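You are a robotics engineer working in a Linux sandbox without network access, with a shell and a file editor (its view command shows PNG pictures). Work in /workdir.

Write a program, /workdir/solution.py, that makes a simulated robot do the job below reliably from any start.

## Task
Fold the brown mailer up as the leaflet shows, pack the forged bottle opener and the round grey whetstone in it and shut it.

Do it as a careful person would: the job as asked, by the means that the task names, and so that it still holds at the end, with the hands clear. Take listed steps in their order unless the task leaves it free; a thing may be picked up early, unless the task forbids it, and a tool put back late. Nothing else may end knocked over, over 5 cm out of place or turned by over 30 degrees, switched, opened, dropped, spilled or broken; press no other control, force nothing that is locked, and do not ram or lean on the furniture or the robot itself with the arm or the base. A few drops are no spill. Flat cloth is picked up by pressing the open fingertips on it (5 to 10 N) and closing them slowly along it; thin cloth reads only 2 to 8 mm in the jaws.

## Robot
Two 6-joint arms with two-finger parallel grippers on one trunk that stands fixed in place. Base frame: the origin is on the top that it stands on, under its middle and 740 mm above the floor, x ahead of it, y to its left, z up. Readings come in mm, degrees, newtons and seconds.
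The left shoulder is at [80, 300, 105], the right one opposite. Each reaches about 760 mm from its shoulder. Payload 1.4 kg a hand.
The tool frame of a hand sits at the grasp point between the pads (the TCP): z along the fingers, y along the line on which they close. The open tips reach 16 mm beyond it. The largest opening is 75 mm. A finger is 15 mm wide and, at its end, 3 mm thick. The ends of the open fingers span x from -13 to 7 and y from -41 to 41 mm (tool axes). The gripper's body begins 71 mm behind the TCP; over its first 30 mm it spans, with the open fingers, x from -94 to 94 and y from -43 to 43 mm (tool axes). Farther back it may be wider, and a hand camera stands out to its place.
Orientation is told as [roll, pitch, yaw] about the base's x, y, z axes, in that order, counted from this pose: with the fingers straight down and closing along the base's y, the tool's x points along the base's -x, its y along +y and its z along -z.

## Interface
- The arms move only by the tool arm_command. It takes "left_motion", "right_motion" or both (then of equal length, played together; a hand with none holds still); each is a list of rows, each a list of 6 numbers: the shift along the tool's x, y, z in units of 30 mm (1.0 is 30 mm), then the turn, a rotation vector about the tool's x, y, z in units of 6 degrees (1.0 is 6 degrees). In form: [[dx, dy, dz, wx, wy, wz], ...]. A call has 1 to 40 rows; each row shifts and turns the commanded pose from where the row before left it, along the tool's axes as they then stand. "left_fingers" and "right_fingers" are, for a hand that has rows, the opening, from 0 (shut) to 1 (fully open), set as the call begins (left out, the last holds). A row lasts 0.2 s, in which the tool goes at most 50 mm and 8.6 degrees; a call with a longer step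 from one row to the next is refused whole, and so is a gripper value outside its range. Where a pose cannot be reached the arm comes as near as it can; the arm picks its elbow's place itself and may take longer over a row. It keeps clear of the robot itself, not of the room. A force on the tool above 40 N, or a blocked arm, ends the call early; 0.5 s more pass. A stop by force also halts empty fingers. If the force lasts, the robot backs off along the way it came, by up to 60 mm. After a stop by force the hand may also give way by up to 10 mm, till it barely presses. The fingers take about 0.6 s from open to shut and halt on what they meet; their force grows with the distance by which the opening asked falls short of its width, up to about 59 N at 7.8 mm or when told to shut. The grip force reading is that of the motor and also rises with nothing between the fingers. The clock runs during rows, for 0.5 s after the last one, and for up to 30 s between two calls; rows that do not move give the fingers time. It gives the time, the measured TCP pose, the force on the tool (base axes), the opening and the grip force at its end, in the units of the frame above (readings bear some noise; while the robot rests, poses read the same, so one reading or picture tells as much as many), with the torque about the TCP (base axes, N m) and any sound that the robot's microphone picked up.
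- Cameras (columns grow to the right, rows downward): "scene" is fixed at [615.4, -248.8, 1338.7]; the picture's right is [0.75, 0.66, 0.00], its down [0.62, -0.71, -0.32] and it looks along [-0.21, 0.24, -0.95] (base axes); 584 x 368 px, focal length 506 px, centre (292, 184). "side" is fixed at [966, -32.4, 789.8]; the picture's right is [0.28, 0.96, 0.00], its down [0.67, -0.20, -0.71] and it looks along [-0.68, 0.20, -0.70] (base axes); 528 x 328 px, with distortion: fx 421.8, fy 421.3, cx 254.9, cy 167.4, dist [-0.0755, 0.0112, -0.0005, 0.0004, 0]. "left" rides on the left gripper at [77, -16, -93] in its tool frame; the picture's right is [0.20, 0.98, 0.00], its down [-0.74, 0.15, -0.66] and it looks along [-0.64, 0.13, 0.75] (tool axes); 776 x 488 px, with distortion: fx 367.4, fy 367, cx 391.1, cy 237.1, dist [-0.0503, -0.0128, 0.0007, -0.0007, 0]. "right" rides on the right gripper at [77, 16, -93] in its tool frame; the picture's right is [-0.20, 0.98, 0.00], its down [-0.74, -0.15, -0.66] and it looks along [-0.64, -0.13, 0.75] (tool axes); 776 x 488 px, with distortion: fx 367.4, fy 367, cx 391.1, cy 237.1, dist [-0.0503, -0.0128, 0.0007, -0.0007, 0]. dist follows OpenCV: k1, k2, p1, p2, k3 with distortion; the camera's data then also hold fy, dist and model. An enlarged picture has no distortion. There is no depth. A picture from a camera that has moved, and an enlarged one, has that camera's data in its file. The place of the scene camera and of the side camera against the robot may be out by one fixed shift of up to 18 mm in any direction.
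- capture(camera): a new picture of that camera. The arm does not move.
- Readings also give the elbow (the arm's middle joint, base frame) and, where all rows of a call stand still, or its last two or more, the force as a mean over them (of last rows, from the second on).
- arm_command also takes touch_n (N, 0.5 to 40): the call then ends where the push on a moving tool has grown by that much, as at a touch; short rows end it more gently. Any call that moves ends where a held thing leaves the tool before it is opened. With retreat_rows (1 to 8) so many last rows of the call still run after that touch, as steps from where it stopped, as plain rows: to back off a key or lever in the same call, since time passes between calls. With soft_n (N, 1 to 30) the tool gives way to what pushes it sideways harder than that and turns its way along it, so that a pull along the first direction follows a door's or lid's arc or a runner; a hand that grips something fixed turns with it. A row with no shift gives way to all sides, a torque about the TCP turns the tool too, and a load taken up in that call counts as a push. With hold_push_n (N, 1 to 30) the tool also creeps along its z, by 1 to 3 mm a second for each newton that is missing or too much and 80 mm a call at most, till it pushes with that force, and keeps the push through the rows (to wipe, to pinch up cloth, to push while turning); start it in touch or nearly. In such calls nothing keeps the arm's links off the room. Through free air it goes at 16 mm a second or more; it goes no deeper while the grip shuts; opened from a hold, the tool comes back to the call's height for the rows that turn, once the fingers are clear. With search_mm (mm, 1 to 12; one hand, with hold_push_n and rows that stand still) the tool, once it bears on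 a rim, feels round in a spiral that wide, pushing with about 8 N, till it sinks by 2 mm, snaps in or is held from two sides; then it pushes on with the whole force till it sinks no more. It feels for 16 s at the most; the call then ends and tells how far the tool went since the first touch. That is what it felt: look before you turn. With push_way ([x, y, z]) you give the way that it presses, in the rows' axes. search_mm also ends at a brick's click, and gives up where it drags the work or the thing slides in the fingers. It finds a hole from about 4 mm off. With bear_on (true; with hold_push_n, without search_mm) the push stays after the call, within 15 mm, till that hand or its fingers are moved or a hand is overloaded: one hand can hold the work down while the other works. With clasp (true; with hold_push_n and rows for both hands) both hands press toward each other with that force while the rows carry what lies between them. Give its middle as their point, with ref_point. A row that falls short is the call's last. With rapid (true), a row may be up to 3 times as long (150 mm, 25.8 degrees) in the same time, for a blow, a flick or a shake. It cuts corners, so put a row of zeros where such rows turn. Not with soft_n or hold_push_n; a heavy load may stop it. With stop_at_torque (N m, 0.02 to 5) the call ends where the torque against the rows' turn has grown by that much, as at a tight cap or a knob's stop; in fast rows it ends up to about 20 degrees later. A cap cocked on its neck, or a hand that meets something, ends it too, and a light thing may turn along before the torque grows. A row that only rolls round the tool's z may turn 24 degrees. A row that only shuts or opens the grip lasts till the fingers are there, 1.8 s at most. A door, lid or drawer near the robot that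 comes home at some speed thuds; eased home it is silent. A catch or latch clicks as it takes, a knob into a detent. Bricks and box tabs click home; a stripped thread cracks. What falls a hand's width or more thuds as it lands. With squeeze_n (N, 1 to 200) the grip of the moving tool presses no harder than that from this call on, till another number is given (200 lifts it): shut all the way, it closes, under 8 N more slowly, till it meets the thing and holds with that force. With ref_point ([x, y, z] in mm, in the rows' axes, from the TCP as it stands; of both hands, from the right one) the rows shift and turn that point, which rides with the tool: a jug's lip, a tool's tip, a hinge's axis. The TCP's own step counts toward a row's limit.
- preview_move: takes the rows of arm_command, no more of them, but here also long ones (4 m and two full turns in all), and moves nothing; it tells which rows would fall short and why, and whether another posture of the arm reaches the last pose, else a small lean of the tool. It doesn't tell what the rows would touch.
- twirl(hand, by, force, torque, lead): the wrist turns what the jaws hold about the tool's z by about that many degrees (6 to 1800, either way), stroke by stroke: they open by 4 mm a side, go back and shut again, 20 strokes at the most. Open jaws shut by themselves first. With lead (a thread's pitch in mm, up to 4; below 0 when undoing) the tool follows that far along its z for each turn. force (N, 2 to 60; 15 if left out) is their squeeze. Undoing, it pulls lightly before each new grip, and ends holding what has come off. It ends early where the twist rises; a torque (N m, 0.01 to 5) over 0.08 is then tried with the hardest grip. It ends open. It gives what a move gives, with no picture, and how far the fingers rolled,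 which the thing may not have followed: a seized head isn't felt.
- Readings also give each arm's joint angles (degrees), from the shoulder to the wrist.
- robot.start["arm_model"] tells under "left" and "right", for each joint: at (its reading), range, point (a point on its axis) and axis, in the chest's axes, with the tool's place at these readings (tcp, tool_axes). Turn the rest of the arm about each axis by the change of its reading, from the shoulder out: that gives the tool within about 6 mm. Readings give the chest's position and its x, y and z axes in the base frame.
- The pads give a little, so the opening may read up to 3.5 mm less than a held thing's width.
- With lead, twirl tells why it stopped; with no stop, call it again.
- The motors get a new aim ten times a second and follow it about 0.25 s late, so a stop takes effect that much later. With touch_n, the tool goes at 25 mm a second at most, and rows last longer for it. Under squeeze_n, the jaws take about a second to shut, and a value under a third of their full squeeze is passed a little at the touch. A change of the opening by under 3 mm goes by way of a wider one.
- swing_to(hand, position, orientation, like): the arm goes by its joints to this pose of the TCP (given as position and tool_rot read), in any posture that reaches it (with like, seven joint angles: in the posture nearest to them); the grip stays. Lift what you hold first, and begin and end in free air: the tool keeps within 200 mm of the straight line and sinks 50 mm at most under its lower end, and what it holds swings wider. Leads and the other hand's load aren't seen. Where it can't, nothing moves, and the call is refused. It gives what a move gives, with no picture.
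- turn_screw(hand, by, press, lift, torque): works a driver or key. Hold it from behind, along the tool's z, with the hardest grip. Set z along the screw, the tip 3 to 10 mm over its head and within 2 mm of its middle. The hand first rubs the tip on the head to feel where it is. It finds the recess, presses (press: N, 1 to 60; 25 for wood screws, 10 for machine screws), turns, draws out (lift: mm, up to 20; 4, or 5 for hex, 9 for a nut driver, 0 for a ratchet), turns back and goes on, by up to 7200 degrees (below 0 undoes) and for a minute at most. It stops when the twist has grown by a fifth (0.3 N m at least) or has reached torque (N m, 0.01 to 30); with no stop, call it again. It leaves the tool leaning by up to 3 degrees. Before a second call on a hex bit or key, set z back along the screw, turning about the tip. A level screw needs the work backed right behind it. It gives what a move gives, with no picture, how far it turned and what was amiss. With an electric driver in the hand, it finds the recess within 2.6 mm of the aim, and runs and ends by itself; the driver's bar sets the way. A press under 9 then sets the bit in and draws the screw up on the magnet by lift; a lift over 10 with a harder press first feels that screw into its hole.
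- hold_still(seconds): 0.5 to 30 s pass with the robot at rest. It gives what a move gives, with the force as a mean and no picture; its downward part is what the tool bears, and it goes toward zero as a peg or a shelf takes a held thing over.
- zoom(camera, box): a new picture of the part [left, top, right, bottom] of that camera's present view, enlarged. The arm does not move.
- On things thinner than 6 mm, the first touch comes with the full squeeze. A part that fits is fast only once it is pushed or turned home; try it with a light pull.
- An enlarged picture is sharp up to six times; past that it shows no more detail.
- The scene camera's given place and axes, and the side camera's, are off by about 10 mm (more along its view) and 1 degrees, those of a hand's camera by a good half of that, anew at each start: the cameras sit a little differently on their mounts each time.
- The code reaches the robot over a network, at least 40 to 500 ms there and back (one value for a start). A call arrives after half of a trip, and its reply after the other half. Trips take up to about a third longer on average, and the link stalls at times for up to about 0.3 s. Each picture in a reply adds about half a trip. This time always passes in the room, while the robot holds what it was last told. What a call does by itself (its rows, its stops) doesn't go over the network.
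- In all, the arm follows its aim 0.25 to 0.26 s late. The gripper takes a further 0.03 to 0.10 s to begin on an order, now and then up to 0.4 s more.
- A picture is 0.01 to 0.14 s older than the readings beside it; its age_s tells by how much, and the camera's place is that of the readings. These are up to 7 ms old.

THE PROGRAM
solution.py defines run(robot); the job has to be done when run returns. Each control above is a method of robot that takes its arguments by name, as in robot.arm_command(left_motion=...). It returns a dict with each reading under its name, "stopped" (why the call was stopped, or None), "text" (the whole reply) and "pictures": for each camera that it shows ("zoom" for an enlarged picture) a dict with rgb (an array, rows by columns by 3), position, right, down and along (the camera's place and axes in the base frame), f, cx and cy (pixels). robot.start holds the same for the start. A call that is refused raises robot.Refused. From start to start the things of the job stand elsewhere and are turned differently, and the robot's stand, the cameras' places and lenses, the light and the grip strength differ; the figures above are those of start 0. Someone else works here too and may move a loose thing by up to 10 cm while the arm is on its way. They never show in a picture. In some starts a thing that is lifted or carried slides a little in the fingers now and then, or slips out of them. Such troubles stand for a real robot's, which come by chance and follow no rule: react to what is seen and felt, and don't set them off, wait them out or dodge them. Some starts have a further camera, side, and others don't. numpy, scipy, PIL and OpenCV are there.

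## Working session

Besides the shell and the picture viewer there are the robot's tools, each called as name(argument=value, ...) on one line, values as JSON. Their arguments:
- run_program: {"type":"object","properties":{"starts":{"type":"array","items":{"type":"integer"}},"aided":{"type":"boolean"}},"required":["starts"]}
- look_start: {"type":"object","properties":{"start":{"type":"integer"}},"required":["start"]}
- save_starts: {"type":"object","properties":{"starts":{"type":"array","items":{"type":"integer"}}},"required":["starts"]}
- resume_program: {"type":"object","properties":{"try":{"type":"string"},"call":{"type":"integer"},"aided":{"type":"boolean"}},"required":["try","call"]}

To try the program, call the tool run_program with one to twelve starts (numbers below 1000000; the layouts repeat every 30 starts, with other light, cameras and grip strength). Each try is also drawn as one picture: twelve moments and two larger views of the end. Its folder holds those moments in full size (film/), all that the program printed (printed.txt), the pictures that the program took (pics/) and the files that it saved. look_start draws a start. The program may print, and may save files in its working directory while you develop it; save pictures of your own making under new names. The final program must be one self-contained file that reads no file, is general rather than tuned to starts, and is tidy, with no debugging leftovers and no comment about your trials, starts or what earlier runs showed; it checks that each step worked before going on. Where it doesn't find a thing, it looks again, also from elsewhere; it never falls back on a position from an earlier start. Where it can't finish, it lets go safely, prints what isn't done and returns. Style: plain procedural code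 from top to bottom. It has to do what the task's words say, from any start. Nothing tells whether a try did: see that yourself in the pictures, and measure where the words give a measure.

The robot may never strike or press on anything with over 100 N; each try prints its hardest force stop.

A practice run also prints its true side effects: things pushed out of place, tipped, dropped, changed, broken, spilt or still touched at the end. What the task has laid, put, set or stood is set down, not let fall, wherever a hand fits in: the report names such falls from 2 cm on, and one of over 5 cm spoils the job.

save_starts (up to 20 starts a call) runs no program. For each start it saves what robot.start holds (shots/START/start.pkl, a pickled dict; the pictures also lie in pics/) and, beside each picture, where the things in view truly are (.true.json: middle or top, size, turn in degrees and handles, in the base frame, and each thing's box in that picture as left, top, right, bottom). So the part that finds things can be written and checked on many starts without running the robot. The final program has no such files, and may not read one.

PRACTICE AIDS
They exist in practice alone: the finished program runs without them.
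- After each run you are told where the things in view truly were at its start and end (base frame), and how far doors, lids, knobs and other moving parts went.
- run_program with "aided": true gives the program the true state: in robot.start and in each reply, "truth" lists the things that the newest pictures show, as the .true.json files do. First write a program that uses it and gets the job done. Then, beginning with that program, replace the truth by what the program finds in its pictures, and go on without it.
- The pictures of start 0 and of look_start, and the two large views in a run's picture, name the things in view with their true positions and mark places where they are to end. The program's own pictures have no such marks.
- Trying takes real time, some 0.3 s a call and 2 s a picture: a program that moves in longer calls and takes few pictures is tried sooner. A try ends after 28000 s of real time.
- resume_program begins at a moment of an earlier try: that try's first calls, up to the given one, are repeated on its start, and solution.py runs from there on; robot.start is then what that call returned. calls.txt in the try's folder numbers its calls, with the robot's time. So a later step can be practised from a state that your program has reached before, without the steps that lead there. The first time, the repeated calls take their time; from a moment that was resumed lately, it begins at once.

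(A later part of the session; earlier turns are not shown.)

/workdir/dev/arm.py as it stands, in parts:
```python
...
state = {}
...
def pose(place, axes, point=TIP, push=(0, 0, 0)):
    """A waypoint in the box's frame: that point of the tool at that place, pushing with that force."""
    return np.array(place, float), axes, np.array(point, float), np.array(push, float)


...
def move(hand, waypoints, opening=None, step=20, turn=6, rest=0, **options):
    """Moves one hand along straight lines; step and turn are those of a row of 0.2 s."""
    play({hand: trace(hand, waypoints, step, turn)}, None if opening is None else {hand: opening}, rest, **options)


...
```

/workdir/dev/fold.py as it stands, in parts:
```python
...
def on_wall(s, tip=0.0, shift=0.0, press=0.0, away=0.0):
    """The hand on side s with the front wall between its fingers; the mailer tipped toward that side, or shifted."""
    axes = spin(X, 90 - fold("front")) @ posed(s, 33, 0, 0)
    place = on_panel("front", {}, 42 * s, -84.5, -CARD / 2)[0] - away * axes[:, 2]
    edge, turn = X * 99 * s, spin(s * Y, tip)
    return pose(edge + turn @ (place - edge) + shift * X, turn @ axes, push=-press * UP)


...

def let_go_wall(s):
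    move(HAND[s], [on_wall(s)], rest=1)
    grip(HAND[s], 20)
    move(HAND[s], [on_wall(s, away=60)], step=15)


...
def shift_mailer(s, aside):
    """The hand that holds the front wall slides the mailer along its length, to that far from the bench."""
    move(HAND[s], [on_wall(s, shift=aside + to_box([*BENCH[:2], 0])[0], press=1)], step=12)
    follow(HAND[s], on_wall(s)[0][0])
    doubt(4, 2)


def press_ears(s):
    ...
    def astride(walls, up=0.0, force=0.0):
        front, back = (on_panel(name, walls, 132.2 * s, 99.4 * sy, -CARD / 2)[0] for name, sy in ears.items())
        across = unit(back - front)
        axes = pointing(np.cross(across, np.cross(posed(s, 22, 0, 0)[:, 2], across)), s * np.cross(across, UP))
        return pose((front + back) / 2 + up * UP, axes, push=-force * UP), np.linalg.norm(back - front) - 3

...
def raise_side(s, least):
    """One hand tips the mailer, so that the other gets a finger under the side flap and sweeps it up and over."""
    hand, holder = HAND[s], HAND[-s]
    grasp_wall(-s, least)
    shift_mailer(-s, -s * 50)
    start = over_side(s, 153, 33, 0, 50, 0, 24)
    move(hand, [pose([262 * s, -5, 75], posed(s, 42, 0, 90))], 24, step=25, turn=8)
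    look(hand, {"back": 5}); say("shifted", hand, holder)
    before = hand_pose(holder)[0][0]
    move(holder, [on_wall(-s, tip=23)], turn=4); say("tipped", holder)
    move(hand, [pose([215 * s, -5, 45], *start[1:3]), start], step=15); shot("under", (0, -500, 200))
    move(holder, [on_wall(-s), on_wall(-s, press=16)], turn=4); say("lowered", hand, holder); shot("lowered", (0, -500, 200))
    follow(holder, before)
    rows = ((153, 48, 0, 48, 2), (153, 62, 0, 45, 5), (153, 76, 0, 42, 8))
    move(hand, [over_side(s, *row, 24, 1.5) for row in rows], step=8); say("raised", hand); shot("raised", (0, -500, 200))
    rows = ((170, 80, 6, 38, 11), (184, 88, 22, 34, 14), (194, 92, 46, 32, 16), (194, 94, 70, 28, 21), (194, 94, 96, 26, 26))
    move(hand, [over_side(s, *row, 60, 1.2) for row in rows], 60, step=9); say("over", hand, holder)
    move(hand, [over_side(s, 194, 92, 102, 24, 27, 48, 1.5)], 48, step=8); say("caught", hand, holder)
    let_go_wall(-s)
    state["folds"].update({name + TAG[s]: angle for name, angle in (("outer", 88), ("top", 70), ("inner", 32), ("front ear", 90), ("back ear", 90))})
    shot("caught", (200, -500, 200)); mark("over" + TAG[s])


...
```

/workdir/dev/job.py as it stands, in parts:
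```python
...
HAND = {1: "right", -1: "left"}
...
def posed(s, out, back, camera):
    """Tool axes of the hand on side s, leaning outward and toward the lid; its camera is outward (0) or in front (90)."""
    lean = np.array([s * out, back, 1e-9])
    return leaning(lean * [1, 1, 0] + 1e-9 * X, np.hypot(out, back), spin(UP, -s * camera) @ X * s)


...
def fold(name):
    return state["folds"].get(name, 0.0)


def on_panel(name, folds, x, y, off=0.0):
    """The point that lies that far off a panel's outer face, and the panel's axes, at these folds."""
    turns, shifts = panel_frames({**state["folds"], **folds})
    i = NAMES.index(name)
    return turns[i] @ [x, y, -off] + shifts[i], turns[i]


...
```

```bash
cd /workdir; python3 - <<'E'
s=open('dev/fold.py').read()
s=s.replace("shift_mailer(-s, -s * 50)","shift_mailer(-s, -s * 30)")
s=s.replace('on_panel("front", {}, 42 * s, -84.5','on_panel("front", {}, 38 * s, -84.5')
s=s.replace('pose([262 * s, -5, 75], posed(s, 42, 0, 90))','pose([250 * s, 5, 80], posed(s, 42, 0, 90))')
s=s.replace("np.cross(posed(s, 22, 0, 0)[:, 2], across)","np.cross(posed(s, 25, 0, 0)[:, 2], across)")
s=s.replace('''    rows = ((170, 80, 6, 38, 11)''','''    state["folds"]["front"] = 92
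    move(holder, [on_wall(-s, press=16)])
    rows = ((170, 80, 6, 38, 11)''')
s=s.replace('''def let_go_wall(s):
    move(HAND[s], [on_wall(s)], rest=1)
''','''def let_go_wall(s):
    move(HAND[s], [on_wall(s)])
    state["folds"]["front"] = 83
    move(HAND[s], [on_wall(s)], rest=1)
''')
open('dev/fold.py','w').write(s)
E
python3 dev/build.py e24; python3 dev/sim.py 245 4 -90 front=80 back=88 front_ear=85 back_ear=85 | grep -v "outer=" | cut -c1-150
```

```text
holding #6 t12 L [-37 -59  33] w3 off [1 0 0] | box [245   3 -89] 1 0 front=77 back=83 fe+=83 be+=83 fe-=83 be-=83
shifted #9 t16 R [250   8  80] w24 off [0 0 0] L [-38 -60  33] w3 off [0 0 0] | box [244  33 -90] 1 0 ~front=77 ~back=79 ~fe+=82 ~be+=82 ~fe-=82 ~be-=
tipped #10 t18 L [-57 -59  53] w3 off [-1  1 -1] | box [245  43 -90] 38 22 front=77 back=79 fe+=82 be+=82 outer-=22 fe-=82 be-=82
   SIM HIT {'right rail/inner+': 0.4}
lowered #12 t24 R [154  -5  18] w24 off [ 1  0 -2] L [-37 -62  32] w3 off [ 1 -2  0] | box [242  32 -90] 1 0 front=78 back=77 lid=-1 outer+=34 top+=13
raised #13 t26 R [125  -6  44] w24 off [ 1 -2 -2] | box [242  33 -90] 1 0 front=77 back=77 lid=-1 outer+=74 top+=6 inner+=6 fe+=85 be+=85 outer-=6 fe-
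over #15 t31 R [91 -5 47] w60 off [ 5 -3 -3] L [-40 -53  32] w3 off [-2 -2 -2] | box [242  33 -90] 1 0 front=92 back=77 lid=-2 outer+=90 top+=61 inner
caught #16 t32 R [87 -5 49] w48 off [ 4 -2 -3] L [-40 -53  31] w3 off [-2 -2 -2] | box [242  33 -91] 1 0 front=92 back=77 lid=-2 outer+=87 top+=62 inn
MARK over+ 20
landed #25 t45 L [-103   -1   55] w52 off [-1 -1  0] | box [243  34 -90] 1 0 front=78 back=78 lid=-2 outer+=82 top+=64 inner+=50 fe+=88 be+=88 fe-=79 
pressed #26 t47 L [-102    0   51] w36 off [-4  0  0] | box [247  31 -88] 1 0 front=84 back=80 lid=-3 outer+=79 top+=65 inner+=50 fe+=88 be+=87 fe-=78
pressed #27 t50 L [-99   3  46] w23 off [-4  3  0] | box [250  28 -88] 1 0 front=91 back=84 lid=-4 outer+=77 top+=64 inner+=54 fe+=89 be+=88 fe-=82 be
MARK pressed+ 27
pinch #28 t53 R [89 -2 46] w41 off [ 3  1 -1] | box [252  28 -89] 1 0 front=80 back=92 lid=-2 outer+=83 top+=65 inner+=56 fe+=88 be+=90 fe-=84 be-=81
pinch #29 t55 R [86 -3 46] w35 off [-2  1  2] | box [251  29 -89] 1 0 front=80 back=92 lid=-2 outer+=84 top+=66 inner+=62 fe+=88 be+=90 fe-=84 be-=82
   SIM HIT {'left wrist motor/tuck': 1.6}
pinch #30 t58 R [88 -4 45] w30 off [-2  2  2] | box [252  29 -90] 1 0 front=79 back=91 outer+=89 top+=72 inner+=68 fe+=90 be+=90 fe-=83 be-=82
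   SIM SELF 11 right wmotor/left wmotor
   SIM HIT {'left wrist motor/tuck': 1.2}
pinch #31 t61 R [93 -6 44] w27 off [2 0 1] | box [251  30 -91] 1 0 front=80 back=90 outer+=90 top+=77 inner+=74 fe+=92 be+=90 fe-=83 be-=82
   SIM click +
   SIM HIT {'left wrist motor/tuck': 2.6}
shut #32 t62 R [95 -9 46] w12 off [ 0 -3  1] | box [252  32 -93] 2 0 front=80 back=90 lid=2 outer+=90 top+=90 inner+=91 fe+=90 be+=90 outer-=1 fe-=86 
   SIM HIT {'left wrist motor/tuck': 2.6}
roll #33 t65 R [94 -6 47] w10 off [0 0 2] | box [255  32 -93] 2 0 front=81 back=90 lid=4 outer+=90 top+=90 inner+=91 fe+=90 be+=90 outer-=1 fe-=85 be-
   SIM HIT {'left wrist motor/tuck': 2.4}
roll #34 t66 R [94 -3 47] w9 off [0 3 1] | box [256  32 -92] 2 0 front=81 back=90 lid=4 outer+=90 top+=90 inner+=90 fe+=90 be+=90 outer-=1 fe-=85 be-=
   SIM HIT {'left wrist motor/tuck': 2.3}
back #35 t69 R [94 -5 46] w11 off [ 0 -2 -1] | box [256  32 -92] 1 0 front=82 back=90 lid=5 outer+=90 top+=90 inner+=90 fe+=90 be+=90 top-=-1 fe-=86 b
   SIM HIT {'left wrist motor/tuck': 1.3}
back #36 t70 R [94 -5 46] w12 off [ 0 -2 -1] | box [256  32 -93] 1 0 front=82 back=89 lid=5 outer+=90 top+=90 inner+=91 fe+=90 be+=90 top-=-1 fe-=86 b
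   SIM HIT {'left wrist motor/tuck': 1.2}
back #37 t72 R [94 -6 46] w14 off [ 1 -3 -1] | box [255  33 -93] 1 0 front=82 back=89 lid=5 tuck=1 outer+=90 top+=90 inner+=91 fe+=90 be+=90 fe-=87 be
   SIM SELF 15 right wmotor/left wmotor
   SIM HIT {'left wrist motor/tuck': 1.4}
opened #38 t75 R [94 -3 47] w26 off [0 0 0] | box [255  33 -93] 1 0 front=82 back=89 lid=5 tuck=1 outer+=90 top+=90 inner+=90 fe+=90 be+=90 fe-=88 be-
MARK rolled+ 38
   SIM HIT {'left wrist motor/tuck': 0.7}
   SIM HIT {'left wrist motor/tuck': 0.7}
   SIM HIT {'left wrist motor/tuck': 0.7}
home #41 t80 R [93 -5 64] w0 off [0 0 2] | box [255  33 -93] 1 0 front=82 back=89 lid=6 tuck=1 outer+=90 top+=91 inner+=90 fe+=90 be+=90 top-=-1 fe-=8
   SIM HIT {'left wrist motor/tuck': 1.7}
   SIM HIT {'left wrist motor/tuck': 1.1}
side #44 t86 | box [255  32 -93] 1 0 ~front=82 ~back=88 ~lid=5 ~tuck=1 ~outer+=90 ~top+=90 ~inner+=90 ~fe+=90 ~be+=90 ~fe-=85 ~be-=79
MARK side+ 44
holding #49 t95 R [ 38 -56  33] w3 off [0 0 0] | box [255  33 -93] 1 0 front=83 back=86 lid=3 outer+=90 top+=90 inner+=90 fe+=90 be+=90 fe-=83 be-=79
shifted #52 t100 L [-250    6   80] w24 off [0 0 0] R [ 38 -56  33] w3 off [-1  0  0] | box [251 -26 -93] 1 0 ~front=83 ~back=82 ~outer+=90 ~top+=90 ~
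tipped #53 t102 R [ 57 -56  53] w3 off [ 1  1 -1] | box [252 -37 -93] 38 22 front=83 back=82 outer+=90 top+=90 inner+=90 fe+=90 be+=90 top-=-1 fe-=82 
   SIM HIT {'left rail/inner-': 0.5}
lowered #55 t108 L [-154   -5   18] w24 off [-1  0 -1] R [ 38 -58  33] w3 off [ 0 -1  0] | box [250 -26 -93] 1 0 front=83 back=82 lid=-3 outer+=90 top
raised #56 t110 L [-124   -5   45] w24 off [ 0  0 -1] | box [250 -26 -93] 1 0 front=83 back=82 lid=-2 outer+=90 top+=90 inner+=90 fe+=90 be+=90 outer-
over #58 t114 L [-88  -6  48] w60 off [-2 -4 -3] R [ 41 -51  31] w3 off [ 3  0 -2] | box [251 -28 -92] 1 0 front=92 back=83 lid=1 outer+=90 top+=90 in
caught #59 t115 L [-87  -7  47] w48 off [-4 -4 -4] R [ 41 -51  31] w3 off [ 3  1 -2] | box [252 -28 -92] 1 0 front=92 back=83 lid=1 outer+=90 top+=90 
MARK over- 63
MARK pressed- 66
pinch #67 t130 L [-86  -5  48] w41 off [ 0 -1  1] | box [247 -27 -96] 1 0 front=82 back=82 outer+=90 top+=90 inner+=90 fe+=90 be+=90 outer-=81 top-=64
pinch #68 t133 L [-86  -4  47] w35 off [2 0 3] | box [247 -26 -96] 1 0 front=82 back=82 lid=-1 outer+=90 top+=90 inner+=90 fe+=90 be+=90 outer-=85 top
   SIM SELF -5 right wmotor/left wmotor
pinch #69 t136 L [-89  -4  44] w30 off [2 1 2] | box [248 -26 -96] 1 0 front=82 back=82 lid=-1 outer+=90 top+=90 inner+=90 fe+=90 be+=90 outer-=90 top
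   SIM SELF 3 right wmotor/left wmotor
pinch #70 t138 L [-95  -5  44] w27 off [-4  1  1] | box [247 -26 -96] 1 0 front=82 back=82 lid=-1 outer+=90 top+=90 inner+=90 fe+=90 be+=90 outer-=90 
   SIM click -
   SIM SELF 7 right wmotor/left wmotor
shut #71 t140 L [-96  -8  49] w12 off [-2 -3  3] | box [246 -26 -95] 3 1 front=82 back=82 lid=-1 outer+=90 top+=90 inner+=90 fe+=90 be+=90 outer-=90 t
   SIM SELF -6 right wmotor/left wmotor
roll #72 t142 L [-86  -4  50] w9 off [9 1 4] | box [254 -35 -92] 3 1 front=82 back=82 lid=-2 outer+=90 top+=90 inner+=90 fe+=90 be+=90 outer-=90 top-=
   SIM SELF 8 right wmotor/left wmotor
back #73 t143 L [-85  -8  46] w11 off [ 0 -4 -4] | box [252 -36 -90] 1 0 front=82 back=82 lid=-1 outer+=90 top+=90 inner+=90 fe+=90 be+=90 outer-=90 t
   SIM SELF 10 right wmotor/left fore
back #74 t145 L [-85 -11  45] w12 off [ 1 -7 -4] | box [251 -37 -90] 1 0 front=82 back=82 outer+=90 top+=90 inner+=90 fe+=90 be+=90 outer-=90 top-=90 
   SIM SELF 12 right wmotor/left fore
   SIM HIT {'left wrist motor/right wrist motor': 9.4}
back #75 t147 L [-85 -13  45] w13 off [ 0 -9 -4] | box [251 -36 -89] 1 0 front=82 back=82 outer+=90 top+=90 inner+=90 fe+=90 be+=90 outer-=90 top-=90 
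   SIM SELF -3 right wmotor/left wmotor
   SIM HIT {'left wrist motor/right wrist motor': 9.9}
opened #76 t150 L [-86  -4  50] w26 off [0 0 0] | box [252 -35 -89] 1 0 front=82 back=82 outer+=90 top+=90 inner+=90 fe+=90 be+=90 outer-=90 top-=90 i
MARK rolled- 76
   SIM SELF 2 right fore/left wmotor
   SIM SELF 5 right fore/left wmotor
   SIM SELF -3 right fore/left wmotor
home #79 t155 L [-95  -3  63] w0 off [-2  2  1] | box [ 234  -33 -101] 1 0 front=82 back=83 lid=-1 outer+=90 top+=90 inner+=90 fe+=90 be+=90 outer-=90
   SIM SELF 1 right fore/left wmotor
   SIM HIT {'right rail/wing+': 0.8}
   SIM HIT {'right rail/wing+': 0.1}
side #82 t161 | box [ 223  -28 -107] 1 0 ~front=82 ~back=82 ~lid=-3 ~outer+=90 ~top+=90 ~inner+=90 ~fe+=90 ~be+=90 ~wing+=-3 ~outer-=90 ~top-=90 ~inne
MARK side- 82
 sim 161 s, real 23 s
```

```bash
cd /workdir; ls; ls dev; wc -l dev/*.py; cat dev/fold.py
```

```text
dev
pics
runs
shots
solution.py
start0
tmp
an.py
arm.py
build.py
clear.py
dbg.py
dry.py
e1.py
e10.py
e11.py
e12.py
e13.py
e14.py
e15.py
e16.py
e17.py
e18.py
e19.py
e2.py
e20.py
e21.py
e22.py
e23.py
e24.py
e25.py
e3.py
e4.py
e5.py
e6.py
e7.py
e8.py
e9.py
find.py
fit.py
fit_old.py
fold.py
ft.py
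job.py
kin.py
last.sh
lib0.py
logs.sh
model.py
model_old.py
opt.py
rep.py
see.py
selfc.py
selffit.py
sheet.py
sim.py
util.py
vt.py
    12 dev/an.py
   231 dev/arm.py
    28 dev/build.py
    34 dev/clear.py
    54 dev/dbg.py
    29 dev/dry.py
    22 dev/e1.py
    16 dev/e10.py
     4 dev/e11.py
     7 dev/e12.py
    15 dev/e13.py
    45 dev/e14.py
    26 dev/e15.py
     6 dev/e16.py
     5 dev/e17.py
    20 dev/e18.py
    11 dev/e19.py
    17 dev/e2.py
     6 dev/e20.py
    22 dev/e21.py
    22 dev/e22.py
    11 dev/e23.py
     4 dev/e24.py
    12 dev/e25.py
    17 dev/e3.py
    30 dev/e4.py
    15 dev/e5.py
    13 dev/e6.py
    16 dev/e7.py
    21 dev/e8.py
    17 dev/e9.py
    77 dev/find.py
   130 dev/fit.py
   100 dev/fit_old.py
   270 dev/fold.py
    43 dev/ft.py
   218 dev/job.py
    24 dev/kin.py
    98 dev/lib0.py
   131 dev/model.py
   133 dev/model_old.py
    37 dev/opt.py
    12 dev/rep.py
   124 dev/see.py
    20 dev/selfc.py
    48 dev/selffit.py
     9 dev/sheet.py
   142 dev/sim.py
    27 dev/util.py
    24 dev/vt.py
  2455 total


def porch(s, camera=45):
    """Where the hand on side s waits and looks, clear of the flaps."""
    return pose([190 * s, -5, 95], posed(s, 18, -8, camera))


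def withdraw(s, shift, *way, end=True):
    """Takes a hand off the card by a shift, then along that way to its porch."""
    hand = HAND[s]
    place, axes = hand_pose(hand)
    ease = [pose(place, axes, push=-3 * UP), pose(place + 3 * UP, axes)] if state["extra"][hand].any() else []
    move(hand, ease + [pose(place + shift, axes), *way] + [porch(s)] * end, step=25, turn=8)


def hold(s, place, axes, force=20, way=(), up=70, loose=None):
    """Presses the mailer on the table with a hand's shut fingers."""
    place = np.array(place, float)
    move(HAND[s], [*way, pose(place + up * UP, axes), pose(place + 22 * UP, axes)], 0, step=25, turn=8)
    doubt(3, 1.5)
    look(HAND[s], loose)
    move(HAND[s], [pose(place + 5 * UP, axes), pose(place - UP, axes)] + [pose(place - UP, axes, push=-k * force * UP) for k in (0.4, 0.7, 1)], step=8)


def behind_front(angle, out, push=0.0, away=0.0, up=0.0, opening=40):
    """The right hand's nearer finger on the front wall: at its edge while it is low, then on its outer face."""
    axes = spin(X, 15) @ posed(1, out, 0, 0)
    depth = np.clip(58.6 * np.sin(np.radians(angle)) - 4, 4, 15) if angle < 75 else 0
    place = on_panel("front", {"front": angle}, 25, -111.1 + 14 * (angle >= 75))[0]
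    point = [0, -np.sign(axes[1, 1]) * opening / 2, 16 - depth]
    return pose(place - away * Y + up * UP, axes, point, push * spin(-X, angle - 90 if angle > 90 else -(90 - angle) / 3) @ Y)


def grasp_front():
    """Draws the front wall upright and takes it between the right hand's fingers."""
    angle = fold("front")
    move("right", [behind_front(angle, 30, away=12, up=60), behind_front(angle, 30, away=12, up=14)], 40)
    doubt(2, 1)
    look("right", {"front": 5})
    angle = fold("front")
    move("right", [behind_front(angle, 30, away=9), behind_front(angle, 30, 1)], step=6); say("met", "right")
    for angles in (np.arange(angle, 50, 8), (54, 64, 74, 88)):
        move("right", [behind_front(a, 24 + a / 4, 2.5) for a in angles], step=6); say("drawn", "right")
    move("right", [behind_front(88, 46, opening=12)], 12)
    move("right", [cranked(0, -10)], step=10)
    grip("right", 0); say("gripped", "right")
    state["folds"]["front"] = 80


def cranked(back, roll, slid=0.0, press=0.0, drive=0.0, away=0.0):
    """The right hand on the front wall, with the base swung up about the back crease; it rolls as far as it can."""
    base, axes = spin(-X, back), posed(1, 48, 0, 0)
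    for less in range(25):
        turn = spin(-X, roll - less)
        place = [25, 52.5 - slid, CARD / 2] + base @ Y * -105 + turn @ (32 * UP - away * axes[:, 2])
        waypoint = pose(place, turn @ axes, push=base @ (press * Y + drive * UP))
        if solve("right", waypoint)[2] > 1.5:
            break
    return waypoint


def raise_front():
    """Folds the front wall well past upright with a fingertip, so that it stays standing."""
    angle = fold("front")
    move("right", [behind_front(angle, 30, away=12, up=40), behind_front(angle, 30, away=8)], 40)
    move("right", [behind_front(a, 30, 2) for a in np.arange(angle, 130, 10)] + [behind_front(142, 30, 4)], step=10); say("over", "right"); shot("front", (500, -100, 200))
    call("hold_still", seconds=12)
    move("right", [behind_front(a, 30) for a in (125, 100, 70)] + [behind_front(70, 30, away=6, up=40)], step=15)
    state["folds"]["front"] = 78
    look("right", {"front": 8}); say("front", "right")


def raise_back():
    """Creases the back wall: with it flat on the table, the base is swung right over it by the front wall."""
    withdraw(-1, [-20, 20, 30], end=False)
    move("right", [cranked(0, 4, 40, 0, -1)], step=10); say("nearer", "right")
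    state["belief"][:2] -= 40 * box_frame()[1][:2, 1]
    state["folds"]["front"] = 94
    doubt(4, 2)
    hold(-1, [-50, 82, CARD], posed(-1, 33, 28, 8), 16, up=30)
    move("right", [cranked(back, 4 + back / 5, 0, back / 18, 0.5 + back / 40) for back in range(8, 109, 10)], step=14); say("cranked", "right", "left"); shot("cranked", (500, -100, 200))
    withdraw(-1, [-25, 22, 15], pose([-215, 140, 80], posed(-1, 30, 15, 8)), pose([-260, 110, 130], posed(-1, 25, 0, 8)), end=False); say("left", "right")
    for back, roll in ((120, 32), (132, 39), (143, 45)):
        move("right", [cranked(back, roll, 0, 5, back / 32)], step=12); say("over", "right")
    move("right", [cranked(150, 45, 0, 5, 7)], step=12); say("over", "right")
    call("hold_still", seconds=25)
    move("right", [cranked(back, 4 + back / 4.5) for back in (126, 110, 90, 70, 50, 30, 15, 0)], step=16); say("flat", "right"); shot("flat", (500, -100, 200))
    move("right", [cranked(0, -10, -40, 0, -1)], step=10)
    state["belief"][:2] += 40 * box_frame()[1][:2, 1]
    state["folds"].update(back=72, front=80)
    doubt(4, 2)
    hold(-1, [-60, 22, CARD], posed(-1, 30, -3, 0), way=[porch(-1)], up=90, loose={"back": 8, "lid": 4})
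    grip("right", 30)
    move("right", [cranked(0, -12, away=65)]); say("free")
    state["folds"].update(front=45)
    look("right", {"front": 10, "back": 8}); say("free"); shot("free", (500, -100, 200))


def fold_ear(s, wall):
    """Sweeps an ear far round with a fingertip, so that it stays turned in."""
    hand, name, sy = HAND[s], wall + " ear" + TAG[s], 1 if wall == "back" else -1
    stance = {"front": [(42, -13, 110), (44, -13, 110), (46, -13, 110), (48, -13, 112), (48, -13, 115)],
              "back": [(60, 0, 80), (58, -10, 95), (54, -18, 112), (50, -25, 125), (45, -28, 133)]}[wall]

    def behind(angle, off=3.0, push=0.0, shift=(0, 0, 0)):
        place, panel = on_panel(name, {name: angle}, s * 129, sy * 74.5, off)
        axes = posed(s, *[np.interp(angle, (0, 35, 70, 105, 140), values) for values in zip(*stance)])
        return pose(place + np.array(shift) * [s, 1, 1], axes, push=push * panel[:, 2])

    move(hand, [pose([195 * s, sy * 45, 70], behind(0)[1]), behind(0, 18, 0, (42, 0, 26))], 0, step=25, turn=8)
    doubt(2, 1)
    look(hand, {wall: 4, name: 4})
    move(hand, [behind(0, 16)] + [behind(a, 3, 1.2) for a in range(0, 131, 15)] + [behind(142, 3, 1.6)], step=12, rest=15); say("swept", hand); shot(name, (400 * s, -200, 300))
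    move(hand, [behind(a, 4) for a in (125, 100, 75)] + [behind(60, 10), behind(60, 14, 0, (30, 0, 25))], step=14)
    state["folds"][name] = 78
    look(hand, {wall: 6, name: 8}); say("ear", hand)


def fold_ears(s):
    fold_ear(s, "front")
    fold_ear(s, "back")
    move(HAND[s], [porch(s)], step=25, turn=8)


def on_wall(s, tip=0.0, shift=0.0, press=0.0, away=0.0):
    """The hand on side s with the front wall between its fingers; the mailer tipped toward that side, or shifted."""
    axes = spin(X, 90 - fold("front")) @ posed(s, 33, 0, 0)
    place = on_panel("front", {}, 38 * s, -84.5, -CARD / 2)[0] - away * axes[:, 2]
    edge, turn = X * 99 * s, spin(s * Y, tip)
    return pose(edge + turn @ (place - edge) + shift * X, turn @ axes, push=-press * UP)


def grasp_wall(s, least):
    """Takes the front wall between the fingers of the hand on side s and holds it at least that steep."""
    hand = HAND[s]
    move(hand, [pose([110 * s, -60, 120], posed(s, 30, -8, 10)), on_wall(s, away=58)], 36, step=25, turn=8)
    doubt(3, 1.5)
    look(hand, {"front": 8})
    move(hand, [on_wall(s)], step=10)
    grip(hand, 0)
    state["folds"]["front"] = max(fold("front"), least)
    move(hand, [on_wall(s, press=3)], step=10); say("holding", hand)


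def let_go_wall(s):
    move(HAND[s], [on_wall(s)])
    state["folds"]["front"] = 83
    move(HAND[s], [on_wall(s)], rest=1)
    grip(HAND[s], 20)
    move(HAND[s], [on_wall(s, away=60)], step=15)


def follow(hand, x):
    """The mailer has gone along its length with this hand, which is at x on it."""
    state["belief"][:2] += (hand_pose(hand)[0][0] - x) * box_frame()[1][:2, 0]


def shift_mailer(s, aside):
    """The hand that holds the front wall slides the mailer along its length, to that far from the bench."""
    move(HAND[s], [on_wall(s, shift=aside + to_box([*BENCH[:2], 0])[0], press=1)], step=12)
    follow(HAND[s], on_wall(s)[0][0])
    doubt(4, 2)


def press_ears(s):
    """Presses both ears on side s down with the two fingertips, which holds the front and back walls upright."""
    hand, ears = HAND[s], {"front ear" + TAG[s]: -1, "back ear" + TAG[s]: 1}

    def astride(walls, up=0.0, force=0.0):
        front, back = (on_panel(name, walls, 132.2 * s, 99.4 * sy, -CARD / 2)[0] for name, sy in ears.items())
        across = unit(back - front)
        axes = pointing(np.cross(across, np.cross(posed(s, 25, 0, 0)[:, 2], across)), s * np.cross(across, UP))
        return pose((front + back) / 2 + up * UP, axes, push=-force * UP), np.linalg.norm(back - front) - 3

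    loose = {"front": 4, "back": 3, **dict.fromkeys(ears, 8)}
    for up in (50, 14):
        waypoint, opening = astride({}, up)
        move(hand, [waypoint], opening)
        doubt(2, 1)
        look(hand, loose)
    waypoint, opening = astride({})
    move(hand, [astride({}, 5)[0], waypoint, astride({}, 0, 5)[0]], opening, step=5); say("landed", hand)
    for t in (0.5, 1):
        waypoint, opening = astride({name: fold(name) + t * (goal - fold(name)) for name, goal in zip(loose, (93, 93, 90, 90))}, 0, 7)
        move(hand, [waypoint], opening, step=3, squeeze_n=8); say("pressed", hand)
    state["folds"].update(front=90, back=90)


def over_side(s, at, outer, curl, out, front, opening, push=0.0, off=2.0):
    """The hand on side s with its inner fingertip on the side flap, that far from the mailer's middle."""
    tag, top = TAG[s], min(curl * 0.5, 60)
    folds = {"outer" + tag: outer, "top" + tag: top, "inner" + tag: curl - top}
    place, panel = on_panel(("outer" if at < 160 else "inner") + tag, folds, at * s, -5, off)
    axes = posed(s, out, -front, 90)
    return pose(place, axes, TIP + Y * np.sign(-s * axes[0, 1]) * opening / 2, push * panel[:, 2])


def raise_side(s, least):
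    """One hand tips the mailer, so that the other gets a finger under the side flap and sweeps it up and over."""
    hand, holder = HAND[s], HAND[-s]
    grasp_wall(-s, least)
    shift_mailer(-s, -s * 30)
    start = over_side(s, 153, 33, 0, 50, 0, 24)
    move(hand, [pose([250 * s, 5, 80], posed(s, 42, 0, 90))], 24, step=25, turn=8)
    look(hand, {"back": 5}); say("shifted", hand, holder)
    before = hand_pose(holder)[0][0]
    move(holder, [on_wall(-s, tip=23)], turn=4); say("tipped", holder)
    move(hand, [pose([215 * s, -5, 45], *start[1:3]), start], step=15); shot("under", (0, -500, 200))
    move(holder, [on_wall(-s), on_wall(-s, press=16)], turn=4); say("lowered", hand, holder); shot("lowered", (0, -500, 200))
    follow(holder, before)
    rows = ((153, 48, 0, 48, 2), (153, 62, 0, 45, 5), (153, 76, 0, 42, 8))
    move(hand, [over_side(s, *row, 24, 1.5) for row in rows], step=8); say("raised", hand); shot("raised", (0, -500, 200))
    state["folds"]["front"] = 92
    move(holder, [on_wall(-s, press=16)])
    rows = ((170, 80, 6, 38, 11), (184, 88, 22, 34, 14), (194, 92, 46, 32, 16), (194, 94, 70, 28, 21), (194, 94, 96, 26, 26))
    move(hand, [over_side(s, *row, 60, 1.2) for row in rows], 60, step=9); say("over", hand, holder)
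    move(hand, [over_side(s, 194, 92, 102, 24, 27, 48, 1.5)], 48, step=8); say("caught", hand, holder)
    let_go_wall(-s)
    state["folds"].update({name + TAG[s]: angle for name, angle in (("outer", 88), ("top", 70), ("inner", 32), ("front ear", 90), ("back ear", 90))})
    shot("caught", (200, -500, 200)); mark("over" + TAG[s])


def roll_side(s):
    """Pinches the inner side wall down over the ears. Rolling the shut fingers outward lifts its tabs
    over the floor; rolling them inward drives the tabs into their slots."""
    hand, tag = HAND[s], TAG[s]

    def rolled(out, force=0.0):
        return pose(place, posed(s, out, -27, 90), push=-force * UP)

    for curl, out, opening in ((116, 19, 41), (132, 8, 35), (146, -4, 30), (152, -13, 27)):
        move(hand, [over_side(s, 192, 90, curl, out, 27, opening, off=0)], opening, step=8, rest=1, squeeze_n=30); say("pinch", hand); fine(tag)
        follow(hand, hand_goal(hand)[0])
    place = hand_pose(hand)[0] + 3 * s * X + 2 * UP
    move(hand, [rolled(-13)], 0, rest=2); say("shut", hand); fine(tag)
    for out in (-7, -2, 3, 8):
        move(hand, [rolled(out)], turn=1); say("roll", hand); fine(tag)
        if width(hand) < 10:
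            break
    place = hand_pose(hand)[0]
    for out in (-9, -13, -17):
        move(hand, [rolled(out, 8)], turn=1); say("back", hand); fine(tag)
        if "click" in state["reply"]["text"]:
            break
    move(hand, [rolled(-8)], 26, rest=1, squeeze_n=200); say("opened", hand); fine(tag)
    mark("rolled" + tag)
    follow(hand, 95.5 * s + hand_pose(hand)[0][0] - place[0])
    place = np.array([93.0 * s, -5, 62])
    move(hand, [pose(place + 14 * UP, rolled(0)[1])], step=10)
    move(hand, [pose(place + 10 * UP, rolled(0)[1])], 0, rest=2)
    move(hand, [rolled(0, force) for force in (0, 8, 16, 22)], step=4); say("home", hand); fine(tag)
    state["folds"].update({name + tag: 90 for name in ("outer", "top", "inner", "front ear", "back ear")}, front=84, back=85)


def close_sides():
    for s in (1, -1):
        raise_side(s, 77 if s == 1 else 83)
        kept = state["belief"][:3].copy()
        if s == 1:
            press_ears(-s)
        else:
            hold(-s, [-95 * s, 0, 62], posed(-s, 24, -6, 0), 9, up=50)
        state["belief"][:3] = kept
        mark("pressed" + TAG[s])
        roll_side(s)
        withdraw(s, [15 * s, -10, 40])
        withdraw(-s, [-10 * s, 0, 40])
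        doubt(5, 2)
        look(HAND[s], {"front": 6, "back": 6}); say("side"); shot("side", (0, -500, 300)); fine(TAG[s])
        mark("side" + TAG[s])
```

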